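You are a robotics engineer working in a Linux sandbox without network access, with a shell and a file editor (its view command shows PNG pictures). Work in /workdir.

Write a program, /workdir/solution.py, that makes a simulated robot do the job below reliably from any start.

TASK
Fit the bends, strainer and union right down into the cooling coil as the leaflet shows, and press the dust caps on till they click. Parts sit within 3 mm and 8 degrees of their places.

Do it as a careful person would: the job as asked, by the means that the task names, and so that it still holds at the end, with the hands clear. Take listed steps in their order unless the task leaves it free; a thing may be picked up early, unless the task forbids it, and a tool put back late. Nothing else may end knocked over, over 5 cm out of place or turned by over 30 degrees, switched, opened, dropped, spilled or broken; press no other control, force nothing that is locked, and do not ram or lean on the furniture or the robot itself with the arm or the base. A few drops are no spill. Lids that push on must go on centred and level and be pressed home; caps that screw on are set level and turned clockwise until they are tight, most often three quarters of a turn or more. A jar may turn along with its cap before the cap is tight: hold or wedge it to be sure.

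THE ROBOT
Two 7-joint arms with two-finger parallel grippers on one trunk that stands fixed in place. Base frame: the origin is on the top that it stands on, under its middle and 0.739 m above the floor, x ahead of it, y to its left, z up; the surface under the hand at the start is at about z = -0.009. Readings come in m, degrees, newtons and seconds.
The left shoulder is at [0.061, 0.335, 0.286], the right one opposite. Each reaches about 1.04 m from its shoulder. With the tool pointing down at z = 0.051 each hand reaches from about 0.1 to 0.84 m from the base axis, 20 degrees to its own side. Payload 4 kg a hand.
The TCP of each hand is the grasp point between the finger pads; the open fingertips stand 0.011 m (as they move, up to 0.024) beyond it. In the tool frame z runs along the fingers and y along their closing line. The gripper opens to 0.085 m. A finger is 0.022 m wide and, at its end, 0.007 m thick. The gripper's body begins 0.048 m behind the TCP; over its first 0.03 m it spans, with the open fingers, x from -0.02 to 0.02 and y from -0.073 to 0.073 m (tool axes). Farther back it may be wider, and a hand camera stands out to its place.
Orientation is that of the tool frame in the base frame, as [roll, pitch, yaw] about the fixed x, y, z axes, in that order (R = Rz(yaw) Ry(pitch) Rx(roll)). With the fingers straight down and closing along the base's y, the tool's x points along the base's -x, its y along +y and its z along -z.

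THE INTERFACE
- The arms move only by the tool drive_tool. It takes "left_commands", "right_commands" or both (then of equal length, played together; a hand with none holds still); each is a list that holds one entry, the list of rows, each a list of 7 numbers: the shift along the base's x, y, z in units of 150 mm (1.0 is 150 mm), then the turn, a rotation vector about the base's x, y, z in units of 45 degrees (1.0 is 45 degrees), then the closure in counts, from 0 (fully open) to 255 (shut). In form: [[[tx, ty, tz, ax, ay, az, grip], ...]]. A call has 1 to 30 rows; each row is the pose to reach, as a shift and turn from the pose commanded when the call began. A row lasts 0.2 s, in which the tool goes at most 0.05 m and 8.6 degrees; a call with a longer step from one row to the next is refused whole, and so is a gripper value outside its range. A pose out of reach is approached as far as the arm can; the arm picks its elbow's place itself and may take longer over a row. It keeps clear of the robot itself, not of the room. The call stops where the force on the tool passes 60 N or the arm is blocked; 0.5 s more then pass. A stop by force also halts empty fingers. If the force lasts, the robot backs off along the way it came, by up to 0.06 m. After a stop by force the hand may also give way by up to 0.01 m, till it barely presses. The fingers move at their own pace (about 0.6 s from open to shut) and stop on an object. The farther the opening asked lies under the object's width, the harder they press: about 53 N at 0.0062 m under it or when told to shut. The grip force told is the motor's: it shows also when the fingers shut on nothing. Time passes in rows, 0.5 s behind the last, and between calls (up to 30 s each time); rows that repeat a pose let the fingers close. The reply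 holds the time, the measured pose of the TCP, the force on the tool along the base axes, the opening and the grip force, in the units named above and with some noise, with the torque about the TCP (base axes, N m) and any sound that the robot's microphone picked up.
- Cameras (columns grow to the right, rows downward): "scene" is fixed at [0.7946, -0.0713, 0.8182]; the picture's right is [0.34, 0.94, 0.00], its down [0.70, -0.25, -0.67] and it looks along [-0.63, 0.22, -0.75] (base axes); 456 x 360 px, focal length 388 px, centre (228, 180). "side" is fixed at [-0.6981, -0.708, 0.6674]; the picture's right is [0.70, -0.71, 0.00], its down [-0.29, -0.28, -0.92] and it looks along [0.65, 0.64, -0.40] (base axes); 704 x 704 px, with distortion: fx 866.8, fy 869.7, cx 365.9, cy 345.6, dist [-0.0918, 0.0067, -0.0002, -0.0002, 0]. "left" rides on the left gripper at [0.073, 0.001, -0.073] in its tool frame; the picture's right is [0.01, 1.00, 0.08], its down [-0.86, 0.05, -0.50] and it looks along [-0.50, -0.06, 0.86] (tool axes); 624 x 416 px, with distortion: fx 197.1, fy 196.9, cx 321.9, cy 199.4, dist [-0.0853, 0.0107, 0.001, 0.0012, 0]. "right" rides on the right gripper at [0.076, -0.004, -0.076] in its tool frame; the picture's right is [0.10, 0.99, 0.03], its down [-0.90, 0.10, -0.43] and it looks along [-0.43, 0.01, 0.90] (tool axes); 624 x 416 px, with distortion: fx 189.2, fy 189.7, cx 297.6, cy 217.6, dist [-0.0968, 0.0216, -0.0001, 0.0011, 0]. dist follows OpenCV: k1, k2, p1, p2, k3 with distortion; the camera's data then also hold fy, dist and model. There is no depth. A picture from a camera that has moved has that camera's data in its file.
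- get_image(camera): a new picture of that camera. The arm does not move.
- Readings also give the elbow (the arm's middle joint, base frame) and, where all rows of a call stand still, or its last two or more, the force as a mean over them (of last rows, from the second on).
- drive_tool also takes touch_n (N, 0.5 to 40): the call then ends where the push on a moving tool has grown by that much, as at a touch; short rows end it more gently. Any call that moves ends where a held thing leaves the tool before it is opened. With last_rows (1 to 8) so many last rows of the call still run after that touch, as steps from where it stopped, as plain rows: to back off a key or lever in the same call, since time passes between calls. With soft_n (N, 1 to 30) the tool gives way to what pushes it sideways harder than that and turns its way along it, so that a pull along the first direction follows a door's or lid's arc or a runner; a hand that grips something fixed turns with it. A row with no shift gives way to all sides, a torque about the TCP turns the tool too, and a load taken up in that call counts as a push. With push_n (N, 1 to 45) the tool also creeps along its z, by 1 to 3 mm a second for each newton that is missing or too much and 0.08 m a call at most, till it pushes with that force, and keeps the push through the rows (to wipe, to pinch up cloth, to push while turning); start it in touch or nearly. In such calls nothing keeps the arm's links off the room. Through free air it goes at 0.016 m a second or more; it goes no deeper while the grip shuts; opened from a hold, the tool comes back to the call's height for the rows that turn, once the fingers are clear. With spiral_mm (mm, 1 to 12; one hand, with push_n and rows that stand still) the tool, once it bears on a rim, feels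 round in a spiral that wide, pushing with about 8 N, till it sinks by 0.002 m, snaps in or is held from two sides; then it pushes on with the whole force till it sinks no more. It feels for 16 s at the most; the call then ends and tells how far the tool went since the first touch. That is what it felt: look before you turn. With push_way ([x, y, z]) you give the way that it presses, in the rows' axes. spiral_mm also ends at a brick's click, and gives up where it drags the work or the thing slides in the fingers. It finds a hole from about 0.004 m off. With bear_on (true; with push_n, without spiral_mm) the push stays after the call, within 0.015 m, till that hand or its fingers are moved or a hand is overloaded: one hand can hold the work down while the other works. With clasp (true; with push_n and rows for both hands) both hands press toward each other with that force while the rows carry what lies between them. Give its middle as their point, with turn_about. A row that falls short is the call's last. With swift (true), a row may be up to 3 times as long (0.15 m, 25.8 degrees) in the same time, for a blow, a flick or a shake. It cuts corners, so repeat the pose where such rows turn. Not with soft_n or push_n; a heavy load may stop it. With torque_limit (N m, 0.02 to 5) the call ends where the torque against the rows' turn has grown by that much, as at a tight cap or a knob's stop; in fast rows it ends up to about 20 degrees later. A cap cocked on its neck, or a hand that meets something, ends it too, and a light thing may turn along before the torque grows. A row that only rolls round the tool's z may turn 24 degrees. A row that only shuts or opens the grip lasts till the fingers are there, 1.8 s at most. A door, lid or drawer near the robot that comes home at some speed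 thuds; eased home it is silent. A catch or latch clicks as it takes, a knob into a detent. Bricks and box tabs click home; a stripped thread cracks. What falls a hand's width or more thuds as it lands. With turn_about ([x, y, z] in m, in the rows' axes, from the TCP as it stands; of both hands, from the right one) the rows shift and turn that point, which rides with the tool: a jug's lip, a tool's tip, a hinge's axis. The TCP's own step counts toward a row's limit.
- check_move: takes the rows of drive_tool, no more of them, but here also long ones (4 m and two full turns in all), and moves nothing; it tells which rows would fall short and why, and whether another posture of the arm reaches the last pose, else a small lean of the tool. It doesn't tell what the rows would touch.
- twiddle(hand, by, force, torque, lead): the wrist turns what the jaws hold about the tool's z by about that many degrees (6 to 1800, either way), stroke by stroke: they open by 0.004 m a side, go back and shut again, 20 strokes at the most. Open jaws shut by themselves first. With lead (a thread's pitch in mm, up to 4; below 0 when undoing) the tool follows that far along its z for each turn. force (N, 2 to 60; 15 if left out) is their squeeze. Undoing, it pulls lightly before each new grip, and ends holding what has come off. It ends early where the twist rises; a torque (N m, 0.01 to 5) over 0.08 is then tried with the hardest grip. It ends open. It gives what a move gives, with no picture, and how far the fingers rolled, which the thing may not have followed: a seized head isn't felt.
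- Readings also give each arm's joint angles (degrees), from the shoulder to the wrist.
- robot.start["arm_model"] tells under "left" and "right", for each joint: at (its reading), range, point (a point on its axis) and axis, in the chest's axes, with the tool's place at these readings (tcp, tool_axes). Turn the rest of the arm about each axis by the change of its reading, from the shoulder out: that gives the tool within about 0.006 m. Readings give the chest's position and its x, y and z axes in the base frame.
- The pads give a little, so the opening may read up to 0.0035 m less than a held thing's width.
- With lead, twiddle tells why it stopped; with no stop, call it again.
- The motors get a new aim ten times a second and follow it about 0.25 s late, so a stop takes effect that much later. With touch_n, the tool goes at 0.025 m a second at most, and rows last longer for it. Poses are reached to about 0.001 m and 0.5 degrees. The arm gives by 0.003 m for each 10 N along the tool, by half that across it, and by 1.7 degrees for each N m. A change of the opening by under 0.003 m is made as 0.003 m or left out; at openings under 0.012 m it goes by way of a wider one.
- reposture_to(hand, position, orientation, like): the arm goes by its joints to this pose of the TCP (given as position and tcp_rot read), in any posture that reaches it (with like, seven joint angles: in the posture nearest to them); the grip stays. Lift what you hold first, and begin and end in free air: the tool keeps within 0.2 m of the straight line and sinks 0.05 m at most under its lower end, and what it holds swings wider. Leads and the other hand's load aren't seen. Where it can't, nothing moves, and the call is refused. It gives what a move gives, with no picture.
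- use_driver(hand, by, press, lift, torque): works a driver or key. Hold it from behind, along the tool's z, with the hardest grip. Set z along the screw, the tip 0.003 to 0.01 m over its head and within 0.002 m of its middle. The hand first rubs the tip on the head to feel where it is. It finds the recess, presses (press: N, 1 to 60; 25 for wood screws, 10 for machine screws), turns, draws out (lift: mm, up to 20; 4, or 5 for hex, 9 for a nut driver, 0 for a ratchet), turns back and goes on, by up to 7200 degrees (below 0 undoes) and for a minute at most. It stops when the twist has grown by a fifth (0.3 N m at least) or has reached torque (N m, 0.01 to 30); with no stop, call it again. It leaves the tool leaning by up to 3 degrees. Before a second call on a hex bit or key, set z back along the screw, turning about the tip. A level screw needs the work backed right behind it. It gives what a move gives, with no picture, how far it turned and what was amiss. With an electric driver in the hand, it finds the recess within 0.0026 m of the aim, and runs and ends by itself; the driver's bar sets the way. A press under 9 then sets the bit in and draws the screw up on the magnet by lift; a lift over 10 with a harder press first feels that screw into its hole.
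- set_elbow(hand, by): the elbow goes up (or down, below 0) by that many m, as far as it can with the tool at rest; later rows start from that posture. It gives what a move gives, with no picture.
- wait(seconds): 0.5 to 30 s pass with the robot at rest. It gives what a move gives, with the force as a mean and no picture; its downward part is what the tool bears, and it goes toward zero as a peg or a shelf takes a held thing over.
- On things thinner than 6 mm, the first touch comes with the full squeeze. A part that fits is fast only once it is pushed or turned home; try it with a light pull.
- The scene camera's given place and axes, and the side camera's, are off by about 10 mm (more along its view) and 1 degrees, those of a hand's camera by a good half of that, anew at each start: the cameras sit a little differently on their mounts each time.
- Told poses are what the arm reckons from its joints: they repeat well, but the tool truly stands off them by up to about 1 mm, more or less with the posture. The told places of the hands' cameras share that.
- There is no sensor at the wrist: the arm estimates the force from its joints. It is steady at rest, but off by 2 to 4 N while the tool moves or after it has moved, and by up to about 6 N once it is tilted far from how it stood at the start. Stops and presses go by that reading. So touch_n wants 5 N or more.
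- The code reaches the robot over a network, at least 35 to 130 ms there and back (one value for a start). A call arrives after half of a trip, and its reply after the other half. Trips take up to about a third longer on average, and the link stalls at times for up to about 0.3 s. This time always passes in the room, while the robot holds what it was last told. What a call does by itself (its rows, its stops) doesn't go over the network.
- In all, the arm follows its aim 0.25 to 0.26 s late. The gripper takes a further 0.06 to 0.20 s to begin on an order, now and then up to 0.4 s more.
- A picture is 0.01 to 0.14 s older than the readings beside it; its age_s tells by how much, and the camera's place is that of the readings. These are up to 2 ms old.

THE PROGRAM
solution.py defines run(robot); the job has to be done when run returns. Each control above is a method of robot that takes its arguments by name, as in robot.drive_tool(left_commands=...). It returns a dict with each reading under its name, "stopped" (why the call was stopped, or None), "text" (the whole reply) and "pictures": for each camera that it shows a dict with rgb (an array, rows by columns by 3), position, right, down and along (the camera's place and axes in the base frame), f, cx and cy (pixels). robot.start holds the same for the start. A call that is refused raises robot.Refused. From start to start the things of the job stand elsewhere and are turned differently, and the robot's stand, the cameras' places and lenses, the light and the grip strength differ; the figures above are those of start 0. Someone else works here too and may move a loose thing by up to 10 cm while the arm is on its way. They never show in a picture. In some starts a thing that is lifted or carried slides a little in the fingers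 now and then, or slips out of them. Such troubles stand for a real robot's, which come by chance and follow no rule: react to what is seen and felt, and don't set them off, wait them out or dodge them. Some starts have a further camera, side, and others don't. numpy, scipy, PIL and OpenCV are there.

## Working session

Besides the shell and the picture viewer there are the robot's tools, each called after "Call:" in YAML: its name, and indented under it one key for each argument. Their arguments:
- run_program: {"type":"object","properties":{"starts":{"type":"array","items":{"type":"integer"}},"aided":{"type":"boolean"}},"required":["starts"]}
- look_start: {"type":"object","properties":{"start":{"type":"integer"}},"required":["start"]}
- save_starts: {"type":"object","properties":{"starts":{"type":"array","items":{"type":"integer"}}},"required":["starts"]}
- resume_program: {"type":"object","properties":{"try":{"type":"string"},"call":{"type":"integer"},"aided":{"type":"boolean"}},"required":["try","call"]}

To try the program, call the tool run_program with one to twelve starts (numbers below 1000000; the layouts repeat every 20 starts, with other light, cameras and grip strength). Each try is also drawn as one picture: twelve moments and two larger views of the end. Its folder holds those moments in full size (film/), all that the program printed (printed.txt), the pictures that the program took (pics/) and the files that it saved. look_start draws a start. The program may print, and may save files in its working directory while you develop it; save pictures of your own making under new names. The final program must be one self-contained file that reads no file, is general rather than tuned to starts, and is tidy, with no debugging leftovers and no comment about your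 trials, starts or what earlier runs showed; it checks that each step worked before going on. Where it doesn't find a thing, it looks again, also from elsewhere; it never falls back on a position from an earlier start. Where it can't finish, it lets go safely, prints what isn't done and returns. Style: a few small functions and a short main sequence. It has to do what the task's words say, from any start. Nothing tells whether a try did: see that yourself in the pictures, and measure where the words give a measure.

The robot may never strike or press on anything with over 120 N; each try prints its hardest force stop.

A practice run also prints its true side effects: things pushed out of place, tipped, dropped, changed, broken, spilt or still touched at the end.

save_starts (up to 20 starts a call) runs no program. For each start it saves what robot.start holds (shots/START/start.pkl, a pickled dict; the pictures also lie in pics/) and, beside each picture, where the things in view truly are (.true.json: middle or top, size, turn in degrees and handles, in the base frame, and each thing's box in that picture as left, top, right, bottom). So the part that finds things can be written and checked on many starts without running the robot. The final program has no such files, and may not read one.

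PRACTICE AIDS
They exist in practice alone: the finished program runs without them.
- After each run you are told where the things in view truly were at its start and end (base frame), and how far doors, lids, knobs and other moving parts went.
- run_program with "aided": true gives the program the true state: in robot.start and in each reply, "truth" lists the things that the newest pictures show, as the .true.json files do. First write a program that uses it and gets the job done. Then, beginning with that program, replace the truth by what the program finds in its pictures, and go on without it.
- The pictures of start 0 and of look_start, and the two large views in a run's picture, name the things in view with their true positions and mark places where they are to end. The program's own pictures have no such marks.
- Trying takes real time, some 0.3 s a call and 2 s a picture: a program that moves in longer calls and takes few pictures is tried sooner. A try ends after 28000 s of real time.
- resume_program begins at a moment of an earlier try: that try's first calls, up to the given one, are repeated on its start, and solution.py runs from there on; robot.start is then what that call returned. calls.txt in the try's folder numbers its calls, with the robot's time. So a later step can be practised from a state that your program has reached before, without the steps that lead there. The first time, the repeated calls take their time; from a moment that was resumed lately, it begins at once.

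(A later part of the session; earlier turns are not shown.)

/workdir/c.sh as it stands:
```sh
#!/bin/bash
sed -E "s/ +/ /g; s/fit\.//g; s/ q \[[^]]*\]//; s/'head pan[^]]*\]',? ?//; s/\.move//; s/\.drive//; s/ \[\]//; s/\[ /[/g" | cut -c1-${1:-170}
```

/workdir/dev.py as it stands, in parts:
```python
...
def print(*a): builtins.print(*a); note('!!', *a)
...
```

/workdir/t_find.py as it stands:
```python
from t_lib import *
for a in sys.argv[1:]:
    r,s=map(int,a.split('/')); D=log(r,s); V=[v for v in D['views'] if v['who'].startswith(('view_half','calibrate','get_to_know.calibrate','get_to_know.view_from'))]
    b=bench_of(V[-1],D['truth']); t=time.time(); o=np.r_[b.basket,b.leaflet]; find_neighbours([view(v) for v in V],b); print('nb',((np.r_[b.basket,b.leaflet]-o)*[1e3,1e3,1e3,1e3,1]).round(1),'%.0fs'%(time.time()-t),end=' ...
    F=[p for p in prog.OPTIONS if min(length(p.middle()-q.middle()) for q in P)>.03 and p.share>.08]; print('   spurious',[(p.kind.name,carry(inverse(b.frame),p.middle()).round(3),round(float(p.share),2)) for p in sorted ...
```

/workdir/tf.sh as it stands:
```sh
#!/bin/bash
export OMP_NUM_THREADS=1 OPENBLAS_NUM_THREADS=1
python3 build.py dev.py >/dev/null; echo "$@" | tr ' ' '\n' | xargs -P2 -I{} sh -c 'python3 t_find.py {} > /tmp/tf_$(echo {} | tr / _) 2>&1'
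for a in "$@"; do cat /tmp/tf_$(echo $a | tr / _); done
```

View /workdir/runs/012_start2/film.png

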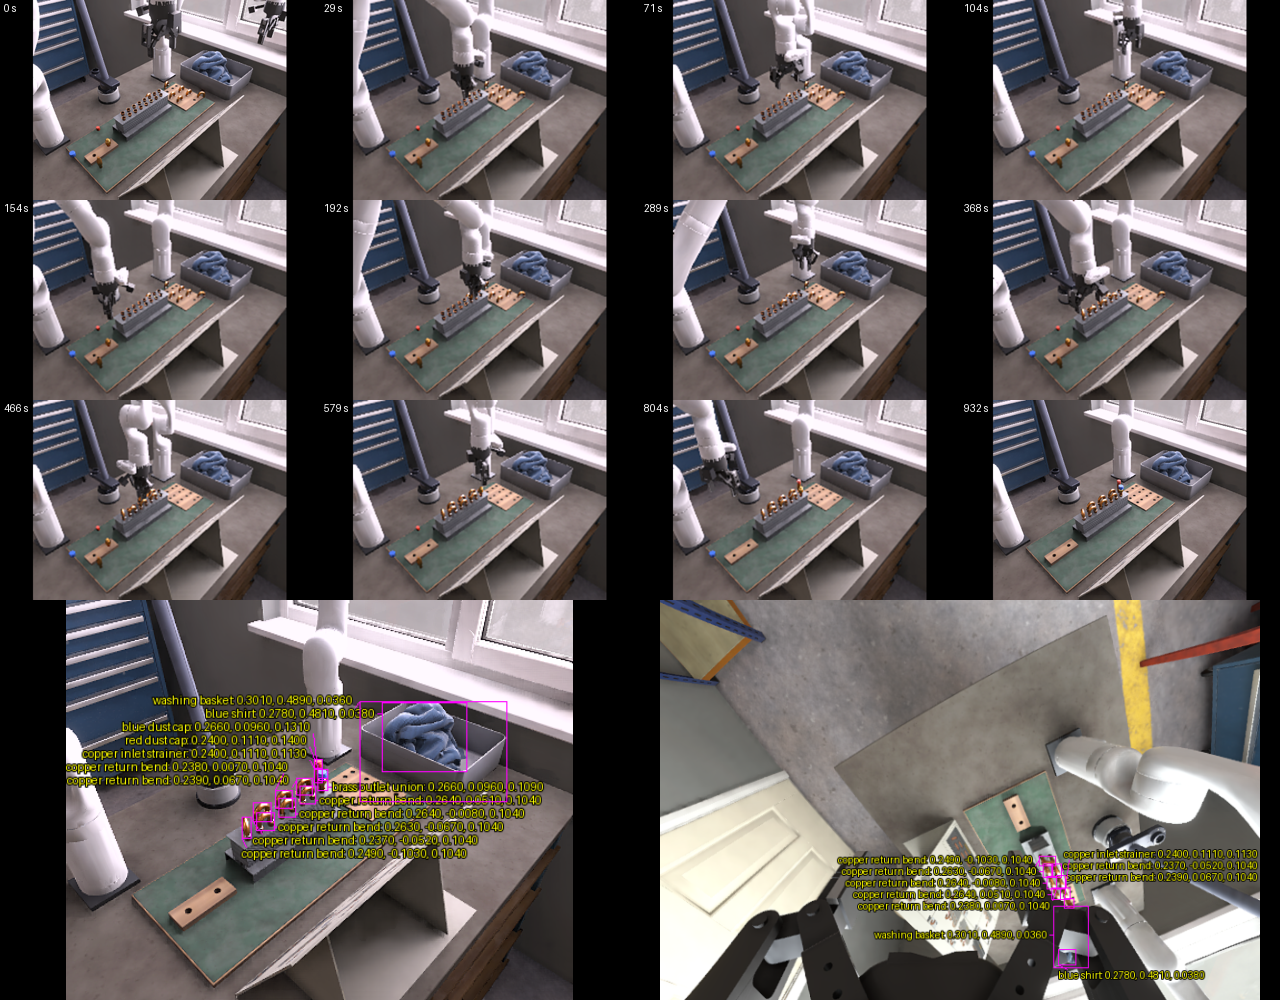

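Call:
run_program:
  starts: [0,1,3,5,6,10,11,12,14,16,17,19]
  aided: true

```text
start 0: the program did not end by itself; ended at 997 s after 386 calls; force stops 0; side effects: none; picture: runs/013_start0/film.png
truly, at the start (base frame, m): copper return bend middle [0.137, 0.316, 0.021], turned 43.0 degrees; copper return bend middle [0.138, 0.161, 0.021], turned 139.0 degrees; copper return bend middle [0.222, 0.292, 0.021], turned 89.0 degrees; copper return bend middle [0.221, 0.221, 0.021], turned 89.0 degrees; copper return bend middle [0.27, 0.292, 0.021], turned 89.0 degrees; copper return bend middle [0.269, 0.22, 0.021], turned 89.0 degrees; copper return bend middle [0.365, 0.278, 0.021], turned -38.0 degrees; copper inlet strainer middle [0.193, -0.298, 0.031], turned -172.0 degrees; brass outlet union middle [0.244, -0.188, 0.026], turned 151.0 degrees; red dust cap middle [0.1, -0.148, -0.002], turned 62.0 degrees; blue dust cap middle [0.137, -0.208, 0.01], turned -105.0 degrees; coil leaflet middle [0.531, 0.045, 0.123], turned -92.0 degrees; blue shirt middle [0.256, 0.498, 0.038], its own corners (two of the hem, then the upper outer ends) [[0.263, 0.404, -0.002], [0.237, 0.509, -0.004], [0.384, 0.416, 0.006], [0.195, 0.43, -0.004]], the middle of its top edge [0.29, 0.608, -0.001], 12% lying open; small cooling coil middle [0.228, 0.017, 0.05], turned -91.0 degrees; washing basket middle [0.279, 0.506, 0.033], turned -1.0 degrees; coil job board middle [0.256, 0.016, 0.003], turned -91.0 degrees
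truly, at the end (base frame, m): copper return bend middle [0.137, 0.317, 0.021], turned 43.0 degrees; copper return bend middle [0.241, 0.07, 0.107], turned 89.0 degrees; copper return bend middle [0.241, 0.009, 0.107], turned 89.0 degrees; copper return bend middle [0.216, 0.085, 0.107], turned 89.0 degrees; copper return bend middle [0.239, -0.051, 0.107], turned 89.0 degrees; copper return bend middle [0.214, 0.025, 0.107], turned 89.0 degrees; copper return bend middle [0.226, -0.089, 0.107], turned -31.0 degrees; copper inlet strainer middle [0.193, -0.298, 0.031], turned -172.0 degrees; brass outlet union middle [0.244, -0.188, 0.026], turned 151.0 degrees; red dust cap middle [0.1, -0.148, -0.002], turned 62.0 degrees; blue dust cap middle [0.137, -0.208, 0.01], turned -105.0 degrees; small cooling coil middle [0.228, 0.017, 0.05], turned -91.0 degrees; coil job board middle [0.256, 0.016, 0.003], turned -91.0 degrees; blue shirt middle [0.256, 0.498, 0.038], its own corners (two of the hem, then the upper outer ends) [[0.263, 0.404, -0.002], [0.237, 0.509, -0.004], [0.384, 0.416, 0.006], [0.195, 0.43, -0.004]], the middle of its top edge [0.29, 0.608, -0.001], 12% lying open; washing basket middle [0.279, 0.506, 0.033], turned -1.0 degrees; coil leaflet middle [0.531, 0.045, 0.123], turned -92.0 degrees
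front bend 3: no bend can be gripped; looking again
front bend 3: no bend can be gripped; looking again
front bend 3: no bend can be gripped; looking again

start 1: the program did not end by itself; ended at 132 s after 62 calls; force stops 0; side effects: none; picture: runs/013_start1/film.png
truly, at the start (base frame, m): copper return bend middle [0.16, 0.221, 0.002], turned 105.0 degrees; copper return bend middle [0.234, 0.191, 0.026], turned 89.0 degrees; copper return bend middle [0.282, 0.26, 0.026], turned 89.0 degrees; copper return bend middle [0.281, 0.19, 0.026], turned 89.0 degrees; copper return bend middle [0.329, 0.26, 0.026], turned 86.0 degrees; copper return bend middle [0.328, 0.19, 0.026], turned 89.0 degrees; copper return bend middle [0.368, 0.33, 0.002], turned -81.0 degrees; copper inlet strainer middle [0.303, -0.212, 0.036], turned -67.0 degrees; brass outlet union middle [0.315, -0.342, 0.02], turned 38.0 degrees; red dust cap middle [0.233, -0.213, 0.015], turned 132.0 degrees; blue dust cap middle [0.2, -0.245, 0.015], turned -96.0 degrees; small cooling coil middle [0.287, -0.011, 0.054], turned -91.0 degrees; blue shirt middle [0.315, 0.47, 0.044], its own corners (two of the hem, then the upper outer ends) [[0.322, 0.377, 0.004], [0.296, 0.482, 0.002], [0.443, 0.388, 0.012], [0.254, 0.402, 0.001]], the middle of its top edge [0.349, 0.581, 0.005], 12% lying open; coil leaflet middle [0.571, -0.047, 0.129], turned -90.0 degrees; washing basket middle [0.338, 0.478, 0.04], turned -1.0 degrees; coil job board middle [0.315, -0.011, 0.008], turned -91.0 degrees
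truly, at the end (base frame, m): copper return bend middle [0.16, 0.221, 0.002], turned 105.0 degrees; copper return bend middle [0.234, 0.191, 0.026], turned 89.0 degrees; copper return bend middle [0.282, 0.26, 0.026], turned 89.0 degrees; copper return bend middle [0.281, 0.19, 0.026], turned 89.0 degrees; copper return bend middle [0.329, 0.26, 0.026], turned 86.0 degrees; copper return bend middle [0.328, 0.19, 0.026], turned 89.0 degrees; copper return bend middle [0.368, 0.33, 0.002], turned -81.0 degrees; copper inlet strainer middle [0.303, -0.212, 0.036], turned -67.0 degrees; brass outlet union middle [0.315, -0.342, 0.02], turned 38.0 degrees; red dust cap middle [0.233, -0.213, 0.015], turned 132.0 degrees; blue dust cap middle [0.2, -0.245, 0.015], turned -96.0 degrees; blue shirt middle [0.315, 0.47, 0.044], its own corners (two of the hem, then the upper outer ends) [[0.322, 0.377, 0.004], [0.296, 0.482, 0.002], [0.443, 0.388, 0.012], [0.254, 0.402, 0.001]], the middle of its top edge [0.349, 0.581, 0.005], 12% lying open; washing basket middle [0.338, 0.478, 0.04], turned -1.0 degrees; small cooling coil middle [0.287, -0.011, 0.054], turned -91.0 degrees; coil job board middle [0.315, -0.011, 0.008], turned -91.0 degrees

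start 3: the program ran to its end; ended at 1373 s after 587 calls; force stops 0; side effects: none; picture: runs/013_start3/film.png
truly, at the start (base frame, m): copper return bend middle [0.16, 0.318, 0.025], turned 132.0 degrees; copper return bend middle [0.149, 0.22, 0.019], turned -151.0 degrees; copper return bend middle [0.262, 0.356, 0.03], turned 95.0 degrees; copper return bend middle [0.268, 0.285, 0.03], turned 95.0 degrees; copper return bend middle [0.308, 0.36, 0.03], turned 95.0 degrees; copper return bend middle [0.315, 0.29, 0.03], turned 95.0 degrees; copper return bend middle [0.355, 0.365, 0.03], turned 95.0 degrees; copper inlet strainer middle [0.364, -0.101, 0.04], turned -6.0 degrees; brass outlet union middle [0.313, -0.23, 0.035], turned 70.0 degrees; red dust cap middle [0.275, -0.112, 0.019], turned -104.0 degrees; blue dust cap middle [0.284, -0.187, 0.019], turned -133.0 degrees; blue shirt middle [0.272, 0.566, 0.048], its own corners (two of the hem, then the upper outer ends) [[0.289, 0.474, 0.007], [0.252, 0.575, 0.005], [0.408, 0.498, 0.016], [0.219, 0.492, 0.005]], the middle of its top edge [0.294, 0.679, 0.009], 12% lying open; small cooling coil middle [0.297, 0.085, 0.058], turned -85.0 degrees; washing basket middle [0.294, 0.577, 0.041], turned 5.0 degrees; coil leaflet middle [0.579, 0.098, 0.133], turned -86.0 degrees; coil job board middle [0.325, 0.087, 0.012], turned -85.0 degrees
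truly, at the end (base frame, m): copper return bend middle [0.289, 0.032, 0.115], turned -84.0 degrees; copper return bend middle [0.307, -0.019, 0.115], turned 155.0 degrees; copper return bend middle [0.316, 0.019, 0.115], turned 95.0 degrees; copper return bend middle [0.305, 0.138, 0.115], turned 95.0 degrees; copper return bend middle [0.283, 0.091, 0.115], turned 96.0 degrees; copper return bend middle [0.31, 0.079, 0.115], turned 95.0 degrees; copper return bend middle [0.278, 0.151, 0.115], turned 95.0 degrees; copper inlet strainer middle [0.273, 0.195, 0.124], turned -96.0 degrees; brass outlet union middle [0.301, 0.183, 0.12], turned 116.0 degrees; red dust cap middle [0.273, 0.195, 0.151], turned -159.0 degrees; blue dust cap middle [0.301, 0.183, 0.143], turned -83.0 degrees; blue shirt middle [0.272, 0.566, 0.048], its own corners (two of the hem, then the upper outer ends) [[0.289, 0.474, 0.007], [0.252, 0.575, 0.005], [0.408, 0.498, 0.016], [0.219, 0.492, 0.005]], the middle of its top edge [0.294, 0.679, 0.009], 12% lying open; washing basket middle [0.294, 0.577, 0.041], turned 5.0 degrees
strainer: the part slipped out of the fingers; looking again
All parts are fitted.

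start 5: the program ran to its end; ended at 3433 s after 1568 calls; force stops 0; side effects: coil inlet was dropped, not set down; picture: runs/013_start5/film.png
truly, at the start (base frame, m): copper return bend middle [0.218, 0.282, 0.024], turned 93.0 degrees; copper return bend middle [0.222, 0.211, 0.024], turned -85.0 degrees; copper return bend middle [0.265, 0.284, 0.024], turned 93.0 degrees; copper return bend middle [0.269, 0.213, 0.024], turned -85.0 degrees; copper return bend middle [0.312, 0.287, 0.024], turned 93.0 degrees; copper return bend middle [0.316, 0.216, 0.024], turned 93.0 degrees; copper return bend middle [0.408, 0.299, 0.024], turned 26.0 degrees; copper inlet strainer middle [0.369, -0.168, 0.033], turned -93.0 degrees; brass outlet union middle [0.376, -0.334, 0.018], turned -75.0 degrees; red dust cap middle [0.201, -0.21, 0.012], turned 45.0 degrees; blue dust cap middle [0.267, -0.299, 0.012], turned 160.0 degrees; small cooling coil middle [0.29, 0.011, 0.052], turned -87.0 degrees; coil job board middle [0.318, 0.012, 0.006], turned -87.0 degrees; coil leaflet middle [0.58, 0.099, 0.126], turned -87.0 degrees; blue shirt middle [0.283, 0.493, 0.041], its own corners (two of the hem, then the upper outer ends) [[0.297, 0.399, 0.001], [0.264, 0.502, -0.001], [0.417, 0.42, 0.009], [0.228, 0.42, -0.001]], the middle of its top edge [0.309, 0.605, 0.002], 12% lying open; washing basket middle [0.306, 0.502, 0.038], turned 3.0 degrees
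truly, at the end (base frame, m): copper return bend middle [0.28, -0.043, 0.109], turned 93.0 degrees; copper return bend middle [0.304, 0.004, 0.109], turned -87.0 degrees; copper return bend middle [0.276, 0.017, 0.109], turned 93.0 degrees; copper return bend middle [0.3, 0.064, 0.109], turned -87.0 degrees; copper return bend middle [0.273, 0.077, 0.109], turned 93.0 degrees; copper return bend middle [0.307, -0.057, 0.109], turned 93.0 degrees; copper return bend middle [0.295, -0.095, 0.109], turned -27.0 degrees; copper inlet strainer middle [0.198, 0.103, 0.014], turned -45.0 degrees; brass outlet union middle [0.298, 0.109, 0.114], turned 86.0 degrees; red dust cap middle [0.446, -0.119, 0.013], turned 2.0 degrees; blue dust cap middle [0.267, -0.299, 0.012], turned 160.0 degrees; blue shirt middle [0.283, 0.493, 0.041], its own corners (two of the hem, then the upper outer ends) [[0.297, 0.399, 0.001], [0.264, 0.502, -0.001], [0.417, 0.42, 0.009], [0.228, 0.42, -0.001]], the middle of its top edge [0.309, 0.605, 0.002], 12% lying open; washing basket middle [0.306, 0.502, 0.038], turned 3.0 degrees
union: the part slipped out of the fingers; looking again
union: the part slipped out of the fingers; looking again
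red cap: the red cap does not go home; looking again
red cap: the part slipped out of the fingers; looking again
red cap: the red cap does not go home; looking again
red cap: the red cap does not go home; looking again
strainer: no strainer can be gripped; looking again
strainer: no strainer can be gripped; looking again
strainer: no strainer can be gripped; looking again
strainer: no strainer can be gripped; looking again
strainer: no strainer can be gripped; looking again
Not done: strainer, red cap, blue cap

start 6: the program ran to its end; ended at 2426 s after 1056 calls; force stops 0; side effects: none; picture: runs/013_start6/film.png
truly, at the start (base frame, m): copper return bend middle [0.175, 0.292, 0.026], turned -68.0 degrees; copper return bend middle [0.139, 0.142, 0.002], turned -154.0 degrees; copper return bend middle [0.25, 0.32, 0.026], turned 95.0 degrees; copper return bend middle [0.256, 0.25, 0.026], turned 95.0 degrees; copper return bend middle [0.296, 0.324, 0.026], turned 92.0 degrees; copper return bend middle [0.302, 0.254, 0.026], turned 95.0 degrees; copper return bend middle [0.343, 0.328, 0.026], turned 95.0 degrees; copper inlet strainer middle [0.317, -0.149, 0.035], turned 114.0 degrees; brass outlet union middle [0.361, -0.246, 0.031], turned -32.0 degrees; red dust cap middle [0.167, -0.132, 0.003], turned -87.0 degrees; blue dust cap middle [0.179, -0.179, 0.003], turned -130.0 degrees; small cooling coil middle [0.282, 0.05, 0.054], turned -85.0 degrees; coil leaflet middle [0.576, 0.062, 0.129], turned -83.0 degrees; coil job board middle [0.31, 0.053, 0.008], turned -85.0 degrees; blue shirt middle [0.262, 0.532, 0.044], its own corners (two of the hem, then the upper outer ends) [[0.278, 0.439, 0.003], [0.242, 0.541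, 0.001], [0.397, 0.463, 0.012], [0.208, 0.458, 0.001]], the middle of its top edge [0.285, 0.645, 0.005], 12% lying open; washing basket middle [0.284, 0.542, 0.039], turned 5.0 degrees
truly, at the end (base frame, m): copper return bend middle [0.269, 0.057, 0.11], turned -86.0 degrees; copper return bend middle [0.273, -0.002, 0.11], turned -86.0 degrees; copper return bend middle [0.264, 0.116, 0.11], turned 95.0 degrees; copper return bend middle [0.296, 0.044, 0.11], turned 94.0 degrees; copper return bend middle [0.29, -0.053, 0.11], turned 155.0 degrees; copper return bend middle [0.291, 0.104, 0.11], turned 94.0 degrees; copper return bend middle [0.3, -0.015, 0.11], turned 94.0 degrees; copper inlet strainer middle [0.261, 0.161, 0.12], turned 143.0 degrees; brass outlet union middle [0.287, 0.148, 0.115], turned 18.0 degrees; red dust cap middle [0.261, 0.161, 0.146], turned -91.0 degrees; blue dust cap middle [0.287, 0.148, 0.138], turned -17.0 degrees; blue shirt middle [0.262, 0.532, 0.044], its own corners (two of the hem, then the upper outer ends) [[0.278, 0.439, 0.003], [0.242, 0.541, 0.001], [0.397, 0.463, 0.012], [0.208, 0.458, 0.001]], the middle of its top edge [0.285, 0.645, 0.005], 12% lying open; washing basket middle [0.284, 0.542, 0.039], turned 5.0 degrees
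front bend 3: the part slipped out of the fingers; looking again
All parts are fitted.

start 10: the program ran to its end; ended at 2541 s after 1152 calls; force stops 0; side effects: none; picture: runs/013_start10/film.png
truly, at the start (base frame, m): copper return bend middle [0.267, 0.23, 0.026], turned 91.0 degrees; copper return bend middle [0.268, 0.156, 0.026], turned 91.0 degrees; copper return bend middle [0.316, 0.231, 0.026], turned 91.0 degrees; copper return bend middle [0.317, 0.156, 0.026], turned 91.0 degrees; copper return bend middle [0.366, 0.231, 0.026], turned 91.0 degrees; copper return bend middle [0.367, 0.157, 0.026], turned 91.0 degrees; copper return bend middle [0.488, 0.24, 0.026], turned 21.0 degrees; copper inlet strainer middle [0.396, -0.341, 0.036], turned 56.0 degrees; brass outlet union middle [0.351, -0.268, 0.032], turned -70.0 degrees; red dust cap middle [0.201, -0.258, 0.003], turned -94.0 degrees; blue dust cap middle [0.315, -0.285, 0.014], turned -169.0 degrees; small cooling coil middle [0.329, -0.056, 0.056], turned -89.0 degrees; coil leaflet middle [0.625, 0.012, 0.127], turned -87.0 degrees; blue shirt middle [0.347, 0.426, 0.042], its own corners (two of the hem, then the upper outer ends) [[0.356, 0.332, 0.002], [0.328, 0.437, 0.0], [0.476, 0.347, 0.011], [0.288, 0.356, 0.0]], the middle of its top edge [0.378, 0.537, 0.003], 12% lying open; coil job board middle [0.359, -0.056, 0.008], turned -89.0 degrees; washing basket middle [0.369, 0.434, 0.037], turned 1.0 degrees
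truly, at the end (base frame, m): copper return bend middle [0.316, -0.111, 0.115], turned 90.0 degrees; copper return bend middle [0.343, -0.064, 0.115], turned 90.0 degrees; copper return bend middle [0.316, -0.048, 0.115], turned 90.0 degrees; copper return bend middle [0.343, -0.001, 0.115], turned 90.0 degrees; copper return bend middle [0.315, 0.015, 0.115], turned 91.0 degrees; copper return bend middle [0.344, -0.126, 0.115], turned 90.0 degrees; copper return bend middle [0.33, -0.166, 0.115], turned -30.0 degrees; copper inlet strainer middle [0.315, 0.062, 0.125], turned 112.0 degrees; brass outlet union middle [0.342, 0.047, 0.121], turned -40.0 degrees; red dust cap middle [0.315, 0.062, 0.153], turned -62.0 degrees; blue dust cap middle [0.342, 0.047, 0.144], turned -43.0 degrees; blue shirt middle [0.347, 0.426, 0.042], its own corners (two of the hem, then the upper outer ends) [[0.356, 0.332, 0.002], [0.328, 0.437, 0.0], [0.476, 0.347, 0.011], [0.288, 0.356, 0.0]], the middle of its top edge [0.378, 0.537, 0.003], 12% lying open; washing basket middle [0.369, 0.434, 0.037], turned 1.0 degrees
red cap: the red cap does not go home; looking again
red cap: the red cap does not go home; looking again
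red cap: the red cap does not go home; looking again
red cap: the red cap has been moved; looking again
All parts are fitted.

start 11: the program did not end by itself; ended at 154 s after 66 calls; force stops 0; side effects: none; picture: runs/013_start11/film.png
truly, at the start (base frame, m): copper return bend middle [0.262, 0.227, 0.031], turned 85.0 degrees; copper return bend middle [0.255, 0.153, 0.031], turned 86.0 degrees; copper return bend middle [0.282, 0.273, 0.031], turned 177.0 degrees; copper return bend middle [0.304, 0.149, 0.031], turned 85.0 degrees; copper return bend middle [0.36, 0.218, 0.031], turned 85.0 degrees; copper return bend middle [0.353, 0.145, 0.031], turned 85.0 degrees; copper return bend middle [0.486, 0.242, 0.031], turned 71.0 degrees; copper inlet strainer middle [0.365, -0.233, 0.041], turned -138.0 degrees; brass outlet union middle [0.279, -0.381, 0.037], turned -96.0 degrees; red dust cap middle [0.191, -0.288, 0.02], turned 11.0 degrees; blue dust cap middle [0.223, -0.345, 0.02], turned -80.0 degrees; small cooling coil middle [0.295, -0.063, 0.061], turned -95.0 degrees; coil leaflet middle [0.598, -0.033, 0.133], turned -98.0 degrees; coil job board middle [0.325, -0.065, 0.013], turned -95.0 degrees; blue shirt middle [0.36, 0.415, 0.048], its own corners (two of the hem, then the upper outer ends) [[0.36, 0.321, 0.007], [0.342, 0.427, 0.006], [0.482, 0.323, 0.016], [0.295, 0.352, 0.005]], the middle of its top edge [0.402, 0.522, 0.009], 12% lying open; washing basket middle [0.383, 0.421, 0.045], turned -5.0 degrees
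truly, at the end (base frame, m): copper return bend middle [0.262, 0.227, 0.031], turned 85.0 degrees; copper return bend middle [0.255, 0.153, 0.031], turned 86.0 degrees; copper return bend middle [0.282, 0.273, 0.031], turned 177.0 degrees; copper return bend middle [0.304, 0.149, 0.031], turned 85.0 degrees; copper return bend middle [0.36, 0.218, 0.031], turned 85.0 degrees; copper return bend middle [0.353, 0.145, 0.031], turned 85.0 degrees; copper return bend middle [0.486, 0.242, 0.031], turned 71.0 degrees; copper inlet strainer middle [0.365, -0.233, 0.041], turned -138.0 degrees; brass outlet union middle [0.279, -0.381, 0.037], turned -96.0 degrees; red dust cap middle [0.191, -0.288, 0.02], turned 11.0 degrees; blue dust cap middle [0.223, -0.345, 0.02], turned -80.0 degrees; blue shirt middle [0.36, 0.415, 0.048], its own corners (two of the hem, then the upper outer ends) [[0.36, 0.321, 0.007], [0.342, 0.427, 0.006], [0.482, 0.323, 0.016], [0.295, 0.352, 0.005]], the middle of its top edge [0.402, 0.522, 0.009], 12% lying open; washing basket middle [0.383, 0.421, 0.045], turned -5.0 degrees; small cooling coil middle [0.295, -0.063, 0.061], turned -95.0 degrees; coil job board middle [0.325, -0.065, 0.013], turned -95.0 degrees; coil leaflet middle [0.598, -0.033, 0.133], turned -98.0 degrees

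start 12: the program did not end by itself; ended at 711 s after 304 calls; force stops 0; side effects: none; picture: runs/013_start12/film.png
truly, at the start (base frame, m): copper return bend middle [0.202, 0.259, 0.027], turned 94.0 degrees; copper return bend middle [0.208, 0.19, 0.027], turned 94.0 degrees; copper return bend middle [0.248, 0.263, 0.027], turned 94.0 degrees; copper return bend middle [0.254, 0.194, 0.027], turned 94.0 degrees; copper return bend middle [0.295, 0.266, 0.027], turned 94.0 degrees; copper return bend middle [0.3, 0.197, 0.027], turned 94.0 degrees; copper return bend middle [0.438, 0.257, 0.022], turned -174.0 degrees; copper inlet strainer middle [0.312, -0.2, 0.036], turned 141.0 degrees; brass outlet union middle [0.374, -0.262, 0.032], turned -64.0 degrees; red dust cap middle [0.207, -0.213, 0.016], turned -144.0 degrees; blue dust cap middle [0.228, -0.273, 0.016], turned -116.0 degrees; small cooling coil middle [0.278, -0.004, 0.055], turned -86.0 degrees; coil leaflet middle [0.578, -0.002, 0.13], turned -84.0 degrees; coil job board middle [0.306, -0.002, 0.01], turned -86.0 degrees; blue shirt middle [0.261, 0.478, 0.045], its own corners (two of the hem, then the upper outer ends) [[0.277, 0.385, 0.005], [0.242, 0.487, 0.003], [0.396, 0.408, 0.013], [0.207, 0.405, 0.003]], the middle of its top edge [0.285, 0.591, 0.006], 12% lying open; washing basket middle [0.283, 0.488, 0.042], turned 4.0 degrees
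truly, at the end (base frame, m): copper return bend middle [0.286, -0.106, 0.11], turned 154.0 degrees; copper return bend middle [0.287, 0.049, 0.11], turned 94.0 degrees; copper return bend middle [0.296, -0.069, 0.11], turned 94.0 degrees; copper return bend middle [0.265, 0.003, 0.11], turned 94.0 degrees; copper return bend middle [0.292, -0.01, 0.11], turned 94.0 degrees; copper return bend middle [0.261, 0.061, 0.11], turned 94.0 degrees; copper return bend middle [0.28, 0.149, 0.019], turned 116.0 degrees; copper inlet strainer middle [0.312, -0.2, 0.036], turned 141.0 degrees; brass outlet union middle [0.374, -0.262, 0.032], turned -64.0 degrees; red dust cap middle [0.207, -0.213, 0.016], turned -144.0 degrees; blue dust cap middle [0.228, -0.273, 0.016], turned -116.0 degrees; small cooling coil middle [0.278, -0.004, 0.055], turned -86.0 degrees; blue shirt middle [0.261, 0.478, 0.045], its own corners (two of the hem, then the upper outer ends) [[0.277, 0.385, 0.005], [0.242, 0.487, 0.003], [0.396, 0.408, 0.013], [0.207, 0.405, 0.003]], the middle of its top edge [0.285, 0.591, 0.006], 12% lying open; coil job board middle [0.306, -0.002, 0.01], turned -86.0 degrees; washing basket middle [0.283, 0.488, 0.042], turned 4.0 degrees
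front bend 3: the part slipped out of the fingers; looking again

start 14: the program did not end by itself; ended at 634 s after 276 calls; force stops 0; side effects: none; picture: runs/013_start14/film.png
truly, at the start (base frame, m): copper return bend middle [0.172, 0.344, 0.03], turned 91.0 degrees; copper return bend middle [0.156, 0.203, 0.03], turned -130.0 degrees; copper return bend middle [0.219, 0.345, 0.03], turned 91.0 degrees; copper return bend middle [0.221, 0.274, 0.03], turned 93.0 degrees; copper return bend middle [0.267, 0.346, 0.03], turned 91.0 degrees; copper return bend middle [0.268, 0.275, 0.03], turned 91.0 degrees; copper return bend middle [0.345, 0.307, 0.03], turned -98.0 degrees; copper inlet strainer middle [0.259, -0.131, 0.039], turned -48.0 degrees; brass outlet union middle [0.297, -0.255, 0.024], turned 39.0 degrees; red dust cap middle [0.193, -0.145, 0.018], turned 59.0 degrees; blue dust cap middle [0.185, -0.21, 0.018], turned 37.0 degrees; small cooling coil middle [0.236, 0.071, 0.058], turned -89.0 degrees; coil leaflet middle [0.526, 0.136, 0.132], turned -91.0 degrees; coil job board middle [0.264, 0.072, 0.012], turned -89.0 degrees; blue shirt middle [0.245, 0.553, 0.047], its own corners (two of the hem, then the upper outer ends) [[0.255, 0.46, 0.007], [0.225, 0.564, 0.005], [0.376, 0.476, 0.015], [0.187, 0.483, 0.005]], the middle of its top edge [0.274, 0.665, 0.008], 12% lying open; washing basket middle [0.267, 0.562, 0.041], turned 1.0 degrees
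truly, at the end (base frame, m): copper return bend middle [0.172, 0.344, 0.03], turned 91.0 degrees; copper return bend middle [0.222, 0.079, 0.115], turned 91.0 degrees; copper return bend middle [0.221, 0.139, 0.115], turned 91.0 degrees; copper return bend middle [0.248, 0.064, 0.115], turned 91.0 degrees; copper return bend middle [0.25, 0.005, 0.115], turned 91.0 degrees; copper return bend middle [0.247, 0.125, 0.115], turned 91.0 degrees; copper return bend middle [0.238, -0.033, 0.115], turned -29.0 degrees; copper inlet strainer middle [0.259, -0.131, 0.039], turned -48.0 degrees; brass outlet union middle [0.297, -0.255, 0.024], turned 39.0 degrees; red dust cap middle [0.193, -0.145, 0.018], turned 59.0 degrees; blue dust cap middle [0.185, -0.21, 0.018], turned 37.0 degrees; small cooling coil middle [0.235, 0.072, 0.058], turned -89.0 degrees; coil job board middle [0.264, 0.072, 0.012], turned -89.0 degrees; blue shirt middle [0.245, 0.553, 0.047], its own corners (two of the hem, then the upper outer ends) [[0.255, 0.46, 0.007], [0.225, 0.564, 0.005], [0.376, 0.476, 0.015], [0.187, 0.483, 0.005]], the middle of its top edge [0.274, 0.665, 0.008], 12% lying open; washing basket middle [0.267, 0.562, 0.041], turned 1.0 degrees; coil leaflet middle [0.526, 0.136, 0.132], turned -91.0 degrees
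front bend 3: the fingers met something beside the bend; looking again

start 16: the program did not end by itself; ended at 1160 s after 539 calls; force stops 0; side effects: none; picture: runs/013_start16/film.png
truly, at the start (base frame, m): copper return bend middle [0.278, 0.318, 0.03], turned 85.0 degrees; copper return bend middle [0.205, 0.205, 0.011], turned -31.0 degrees; copper return bend middle [0.327, 0.314, 0.03], turned 85.0 degrees; copper return bend middle [0.321, 0.239, 0.03], turned 85.0 degrees; copper return bend middle [0.377, 0.31, 0.03], turned -94.0 degrees; copper return bend middle [0.371, 0.235, 0.03], turned 84.0 degrees; copper return bend middle [0.492, 0.263, 0.03], turned 167.0 degrees; copper inlet strainer middle [0.316, -0.19, 0.04], turned 61.0 degrees; brass outlet union middle [0.335, -0.3, 0.035], turned -152.0 degrees; red dust cap middle [0.208, -0.15, 0.018], turned -71.0 degrees; blue dust cap middle [0.253, -0.241, 0.018], turned 170.0 degrees; small cooling coil middle [0.314, 0.025, 0.06], turned -95.0 degrees; blue shirt middle [0.375, 0.503, 0.045], its own corners (two of the hem, then the upper outer ends) [[0.376, 0.409, 0.005], [0.357, 0.516, 0.003], [0.497, 0.413, 0.014], [0.31, 0.44, 0.003]], the middle of its top edge [0.416, 0.611, 0.006], 12% lying open; washing basket middle [0.398, 0.51, 0.04], turned -5.0 degrees; coil job board middle [0.343, 0.023, 0.011], turned -95.0 degrees; coil leaflet middle [0.617, -0.002, 0.13], turned -93.0 degrees
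truly, at the end (base frame, m): copper return bend middle [0.301, 0.034, 0.119], turned 85.0 degrees; copper return bend middle [0.207, 0.207, 0.011], turned -35.0 degrees; copper return bend middle [0.321, -0.047, 0.119], turned 85.0 degrees; copper return bend middle [0.332, 0.079, 0.119], turned 85.0 degrees; copper return bend middle [0.304, -0.085, 0.119], turned -35.0 degrees; copper return bend middle [0.326, 0.016, 0.119], turned 85.0 degrees; copper return bend middle [0.306, 0.097, 0.119], turned 85.0 degrees; copper inlet strainer middle [0.316, -0.19, 0.04], turned 61.0 degrees; brass outlet union middle [0.335, -0.3, 0.035], turned -152.0 degrees; red dust cap middle [0.208, -0.15, 0.018], turned -71.0 degrees; blue dust cap middle [0.253, -0.24, 0.018], turned 170.0 degrees; small cooling coil middle [0.313, 0.025, 0.06], turned -95.0 degrees; coil job board middle [0.343, 0.023, 0.011], turned -95.0 degrees; blue shirt middle [0.375, 0.503, 0.045], its own corners (two of the hem, then the upper outer ends) [[0.376, 0.409, 0.005], [0.357, 0.516, 0.003], [0.497, 0.413, 0.014], [0.31, 0.44, 0.003]], the middle of its top edge [0.416, 0.611, 0.006], 12% lying open; coil leaflet middle [0.617, -0.002, 0.13], turned -93.0 degrees; washing basket middle [0.398, 0.51, 0.04], turned -5.0 degrees
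front bend 3: the fingers met something beside the bend; looking again
front bend 3: no bend can be gripped; looking again
front bend 3: no bend can be gripped; looking again
front bend 3: no bend can be gripped; looking again

start 17: the program did not end by itself; ended at 124 s after 62 calls; force stops 0; side effects: none; picture: runs/013_start17/film.png
truly, at the start (base frame, m): copper return bend middle [0.141, 0.37, 0.003], turned -98.0 degrees; copper return bend middle [0.159, 0.202, 0.026], turned -91.0 degrees; copper return bend middle [0.265, 0.353, 0.026], turned -95.0 degrees; copper return bend middle [0.256, 0.284, 0.026], turned 83.0 degrees; copper return bend middle [0.311, 0.347, 0.026], turned 83.0 degrees; copper return bend middle [0.302, 0.278, 0.026], turned 83.0 degrees; copper return bend middle [0.357, 0.342, 0.026], turned 83.0 degrees; copper inlet strainer middle [0.237, -0.114, 0.036], turned 44.0 degrees; brass outlet union middle [0.264, -0.14, 0.031], turned 146.0 degrees; red dust cap middle [0.107, -0.037, 0.004], turned 33.0 degrees; blue dust cap middle [0.176, -0.154, 0.015], turned -98.0 degrees; coil leaflet middle [0.538, 0.026, 0.129], turned -95.0 degrees; small cooling coil middle [0.242, 0.086, 0.054], turned -97.0 degrees; coil job board middle [0.269, 0.082, 0.009], turned -97.0 degrees; blue shirt middle [0.319, 0.561, 0.044], its own corners (two of the hem, then the upper outer ends) [[0.316, 0.467, 0.004], [0.302, 0.574, 0.002], [0.438, 0.466, 0.013], [0.252, 0.5, 0.002]], the middle of its top edge [0.365, 0.667, 0.006], 12% lying open; washing basket middle [0.343, 0.567, 0.04], turned -7.0 degrees
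truly, at the end (base frame, m): copper return bend middle [0.141, 0.37, 0.003], turned -98.0 degrees; copper return bend middle [0.159, 0.202, 0.026], turned -91.0 degrees; copper return bend middle [0.265, 0.353, 0.026], turned -95.0 degrees; copper return bend middle [0.256, 0.284, 0.026], turned 83.0 degrees; copper return bend middle [0.311, 0.347, 0.026], turned 83.0 degrees; copper return bend middle [0.302, 0.278, 0.026], turned 83.0 degrees; copper return bend middle [0.357, 0.342, 0.026], turned 83.0 degrees; copper inlet strainer middle [0.237, -0.114, 0.036], turned 44.0 degrees; brass outlet union middle [0.264, -0.14, 0.031], turned 146.0 degrees; red dust cap middle [0.107, -0.037, 0.004], turned 33.0 degrees; blue dust cap middle [0.176, -0.154, 0.015], turned -98.0 degrees; blue shirt middle [0.319, 0.561, 0.044], its own corners (two of the hem, then the upper outer ends) [[0.316, 0.467, 0.004], [0.302, 0.574, 0.002], [0.438, 0.466, 0.013], [0.252, 0.5, 0.002]], the middle of its top edge [0.365, 0.667, 0.006], 12% lying open; washing basket middle [0.343, 0.567, 0.04], turned -7.0 degrees; small cooling coil middle [0.242, 0.086, 0.054], turned -97.0 degrees; coil job board middle [0.269, 0.082, 0.009], turned -97.0 degrees

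start 19: the program ran to its end; ended at 149 s after 52 calls; force stops 0; side effects: none; picture: runs/013_start19/film.png
truly, at the start (base frame, m): copper return bend middle [0.147, 0.353, 0.022], turned 15.0 degrees; copper return bend middle [0.182, 0.299, 0.027], turned -37.0 degrees; copper return bend middle [0.261, 0.412, 0.027], turned 92.0 degrees; copper return bend middle [0.263, 0.34, 0.027], turned 92.0 degrees; copper return bend middle [0.308, 0.413, 0.027], turned 92.0 degrees; copper return bend middle [0.311, 0.342, 0.027], turned 92.0 degrees; copper return bend middle [0.362, 0.444, 0.027], turned -116.0 degrees; copper inlet strainer middle [0.305, -0.069, 0.037], turned -88.0 degrees; brass outlet union middle [0.307, -0.136, 0.033], turned -147.0 degrees; red dust cap middle [0.197, -0.014, 0.016], turned 171.0 degrees; blue dust cap middle [0.27, -0.182, 0.016], turned -58.0 degrees; blue shirt middle [0.285, 0.598, 0.045], its own corners (two of the hem, then the upper outer ends) [[0.296, 0.504, 0.004], [0.266, 0.608, 0.002], [0.417, 0.521, 0.013], [0.228, 0.527, 0.002]], the middle of its top edge [0.314, 0.709, 0.006], 12% lying open; washing basket middle [0.307, 0.607, 0.04], turned 2.0 degrees; small cooling coil middle [0.279, 0.135, 0.056], turned -88.0 degrees; coil leaflet middle [0.572, 0.154, 0.129], turned -86.0 degrees; coil job board middle [0.308, 0.136, 0.009], turned -88.0 degrees
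truly, at the end (base frame, m): copper return bend middle [0.147, 0.353, 0.022], turned 15.0 degrees; copper return bend middle [0.182, 0.299, 0.027], turned -37.0 degrees; copper return bend middle [0.261, 0.412, 0.027], turned 92.0 degrees; copper return bend middle [0.263, 0.34, 0.027], turned 92.0 degrees; copper return bend middle [0.308, 0.413, 0.027], turned 92.0 degrees; copper return bend middle [0.311, 0.342, 0.027], turned 92.0 degrees; copper return bend middle [0.362, 0.444, 0.027], turned -116.0 degrees; copper inlet strainer middle [0.305, -0.069, 0.037], turned -88.0 degrees; brass outlet union middle [0.307, -0.136, 0.033], turned -147.0 degrees; red dust cap middle [0.197, -0.014, 0.016], turned 171.0 degrees; blue dust cap middle [0.27, -0.182, 0.016], turned -58.0 degrees; blue shirt middle [0.285, 0.598, 0.045], its own corners (two of the hem, then the upper outer ends) [[0.296, 0.504, 0.004], [0.266, 0.608, 0.002], [0.417, 0.521, 0.013], [0.228, 0.527, 0.002]], the middle of its top edge [0.314, 0.709, 0.006], 12% lying open; washing basket middle [0.307, 0.607, 0.04], turned 2.0 degrees
the coil is not where it was seen
Not done: back bend 1, back bend 2, back bend 3, cross bend, front bend 1, front bend 2, front bend 3, union, strainer, red cap, blue cap
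```

```bash
cd /workdir; free -m; cat /sys/fs/cgroup/memory.max /sys/fs/cgroup/memory.events /sys/fs/cgroup/memory.peak 2>/dev/null; for s in 0 1 11 12 14 16 17; do echo "== $s $(ls runs/013_start$s | tr '\n' ' ')"; ls -l --time-style=full-iso runs/013_start$s/out.txt | cut -c30-80; tail -1 runs/013_start$s/out.txt | ./c.sh 150; tail -1 runs/013_start$s/calls.txt | cut -c1-100; done
```

```text
               total        used        free      shared  buff/cache   available
Mem:            3983         265        3812          13          59        3718
Swap:              0           0           0
== 0 calls.txt film film.png out.txt pics printed.txt solution.py 
1 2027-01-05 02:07:07.835005263 +0000 runs/013_star
 #386 picture 124 pipe_up.view_from_above.look_round.look_at
386 997.2 s get_image
== 1 calls.txt film film.png out.txt pics printed.txt solution.py 
 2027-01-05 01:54:08.710976787 +0000 runs/013_start
 #62 picture 22 get_to_know.view_from_above.look_round.look_at
62 132.3 s get_image
== 11 calls.txt film film.png out.txt pics printed.txt solution.py 
 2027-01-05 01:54:05.502976670 +0000 runs/013_start
 #66 picture 22 get_to_know.view_from_above.look_round.look_at
66 153.8 s get_image
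== 12 calls.txt film film.png out.txt pics printed.txt solution.py 
4 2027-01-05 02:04:29.278999468 +0000 runs/013_star
 #304 picture 79 pipe_up.view_from_above.look_round.look_at
304 711.2 s get_image
== 14 calls.txt film film.png out.txt pics printed.txt solution.py 
6 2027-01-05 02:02:33.862995250 +0000 runs/013_star
 #276 picture 71 pipe_up.view_from_above.look_round.look_at
276 633.5 s get_image
== 16 calls.txt film film.png out.txt pics printed.txt solution.py 
1 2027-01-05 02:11:12.859014219 +0000 runs/013_star
 #539 picture 173 pipe_up.take_stock.examine.view_closely.look_round.look_at
539 1159.7 s get_image
== 17 calls.txt film film.png out.txt pics printed.txt solution.py 
 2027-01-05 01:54:38.250977866 +0000 runs/013_start
 #62 picture 22 get_to_know.view_from_above.look_round.look_at
62 123.6 s get_image
```

```bash
cd /workdir
cat >> t_find.py <<'E'
import resource; print('   peak MB', resource.getrusage(resource.RUSAGE_SELF).ru_maxrss//1024)
E
./tf.sh 9/1; python3 -c "
import prog,resource; print(resource.getrusage(resource.RUSAGE_SELF).ru_maxrss//1024)"; dmesg 2>/dev/null | tail -3; grep -v picture runs/013_start19/out.txt | grep -E 'touch_rim|SETB' | sed 's/get_to_know.calibrate.//' | ./c.sh 140; du -sh runs; df -h . | tail -1
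```

```text
nb [ 2.3 -3.1 -3.6 -0.2  0.2] 2s 9/1 25s
   n 11 mean [-0.41  0.1  -0.52 -0.32  0.69] sd [0.55 0.37 0.16 0.82 0.1 ]
   spurious []
   peak MB 702
92
 #14 22.5 r touch_rim.set_fingers.command [286.4 86.9 260.2] f [-0.9 0.7 1. ] w 0.0 
 #15 27.7 r touch_rim.travel.swing.command [292.3 144.3 175. ] f [-1.3 0.8 1.7] w 0.0 
 #16 28.7 r touch_rim.travel.command [292.5 143.9 161. ] f [-1.1 0.9 1.9] w 0.0 
 #17 33.2 r touch_rim.feel.command [292. 144.2 134.6] f [-1. 0.5 1.2] w 0.0 
 #18 34.3 r touch_rim.command [292.3 143.8 197. ] f [0.1 1.2 1. ] w 0.0 
 #19 39.6 r touch_rim.travel.swing.command [291.9 144. 175.1] f [-1. 0.7 0.3] w 0.0 
 #20 40.5 r touch_rim.travel.command [292. 143.7 161.3] f [-0.9 0.4 0.3] w 0.0 
 #21 45.1 r touch_rim.feel.command [292.5 143.8 134.5] f [-0.6 0. 0.7] w 0.0 
 #22 46.2 r touch_rim.command [292.2 144. 196.3] f [0. 0.5 0. ] w 0.0 
 #23 56.0 r touch_rim.travel.swing.command [292.5 144.2 175.2] f [-0.2 1.8 0.9] w 0.0 
 #24 56.9 r touch_rim.travel.command [292.6 143.5 161.3] f [-1.3 0.6 1.4] w 0.0 
 #25 61.5 r touch_rim.feel.command [292.3 143.9 134.2] f [-0.2 0.4 1.3] w 0.0 
 #26 62.6 r touch_rim.command [292.2 144.2 196.8] f [-0.8 0.2 0.4] w 0.0 
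 #27 68.0 r touch_rim.travel.swing.command [294. 83.6 175. ] f [-0.2 -0.1 1.6] w 0.0 
 #28 69.0 r touch_rim.travel.command [294.3 83. 161.1] f [-0.6 -0.2 1.2] w 0.0 
 #29 73.5 r touch_rim.feel.command [293.3 83.9 133.9] f [0.2 -0.1 1. ] w 0.0 
 #30 74.7 r touch_rim.command [294.3 83.5 196.9] f [-0.9 0. 1.9] w 0.0 
 #31 79.9 r touch_rim.travel.swing.command [294.2 83.4 175.4] f [-1. 1.3 -0.3] w 0.0 
 #32 80.9 r touch_rim.travel.command [293.9 83.7 161.2] f [-1.4 0.6 0.1] w 0.0 
 #33 85.4 r touch_rim.feel.command [294.2 83.5 134.7] f [0.1 2.1 1. ] w 0.0 
 #34 86.6 r touch_rim.command [294. 83.4 196.7] f [-0.4 0.2 1.2] w 0.0 
 #35 96.3 r touch_rim.travel.swing.command [294.1 83.6 174.7] f [-0.3 0.2 0.8] w 0.0 
 #36 97.3 r touch_rim.travel.command [293.9 83.1 160.8] f [0.3 -0.2 0.7] w 0.0 
 #37 101.8 r touch_rim.feel.command [294.2 83.4 134. ] f [-0.9 0.2 0.6] w 0.0 
 #38 103.0 r touch_rim.command [293.9 83.4 196.6] f [-0.2 0.6 0.5] w 0.0 
 #39 107.9 r touch_rim.travel.swing.command [290.7 205.1 174.7] f [-0.5 0.4 0.2] w 0.0 
 #40 108.9 r touch_rim.travel.command [290.7 204.6 161.3] f [-0.9 0. 1.7] w 0.0 
 #41 113.4 r touch_rim.feel.command [290.9 204.7 134.4] f [-0.8 -0.7 1. ] w 0.0 
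 #42 114.6 r touch_rim.command [290.3 204.1 196.7] f [-0.6 0.6 1.6] w 0.0 
 #43 119.8 r touch_rim.travel.swing.command [290.8 204.7 174.9] f [-0.6 1.2 1.8] w 0.0 
 #44 120.8 r touch_rim.travel.command [290.5 204.4 161. ] f [0.2 -0.5 0.9] w 0.0 
 #45 125.3 r touch_rim.feel.command [290.7 204.6 134.4] f [-0.8 -0.4 1.1] w 0.0 
 #46 126.4 r touch_rim.command [290.5 205.2 197. ] f [-0.3 0.9 0.3] w 0.0 
 #47 136.2 r touch_rim.travel.swing.command [290.9 204.3 174.7] f [-0.9 0.3 0.4] w 0.0 
 #48 137.1 r touch_rim.travel.command [290.8 204.2 161.2] f [-0.5 0.9 0.4] w 0.0 
 #49 141.7 r touch_rim.feel.command [290.3 204.5 134.1] f [-0.3 0.3 2.1] w 0.0 
 #50 142.8 r touch_rim.command [290.4 204.9 197.2] f [-0.9 0.9 1.3] w 0.0 
SETBACK the coil is not where it was seen touch_rim
3.3G	runs
/dev/vda        252G  4.9G   77G   6% /
```

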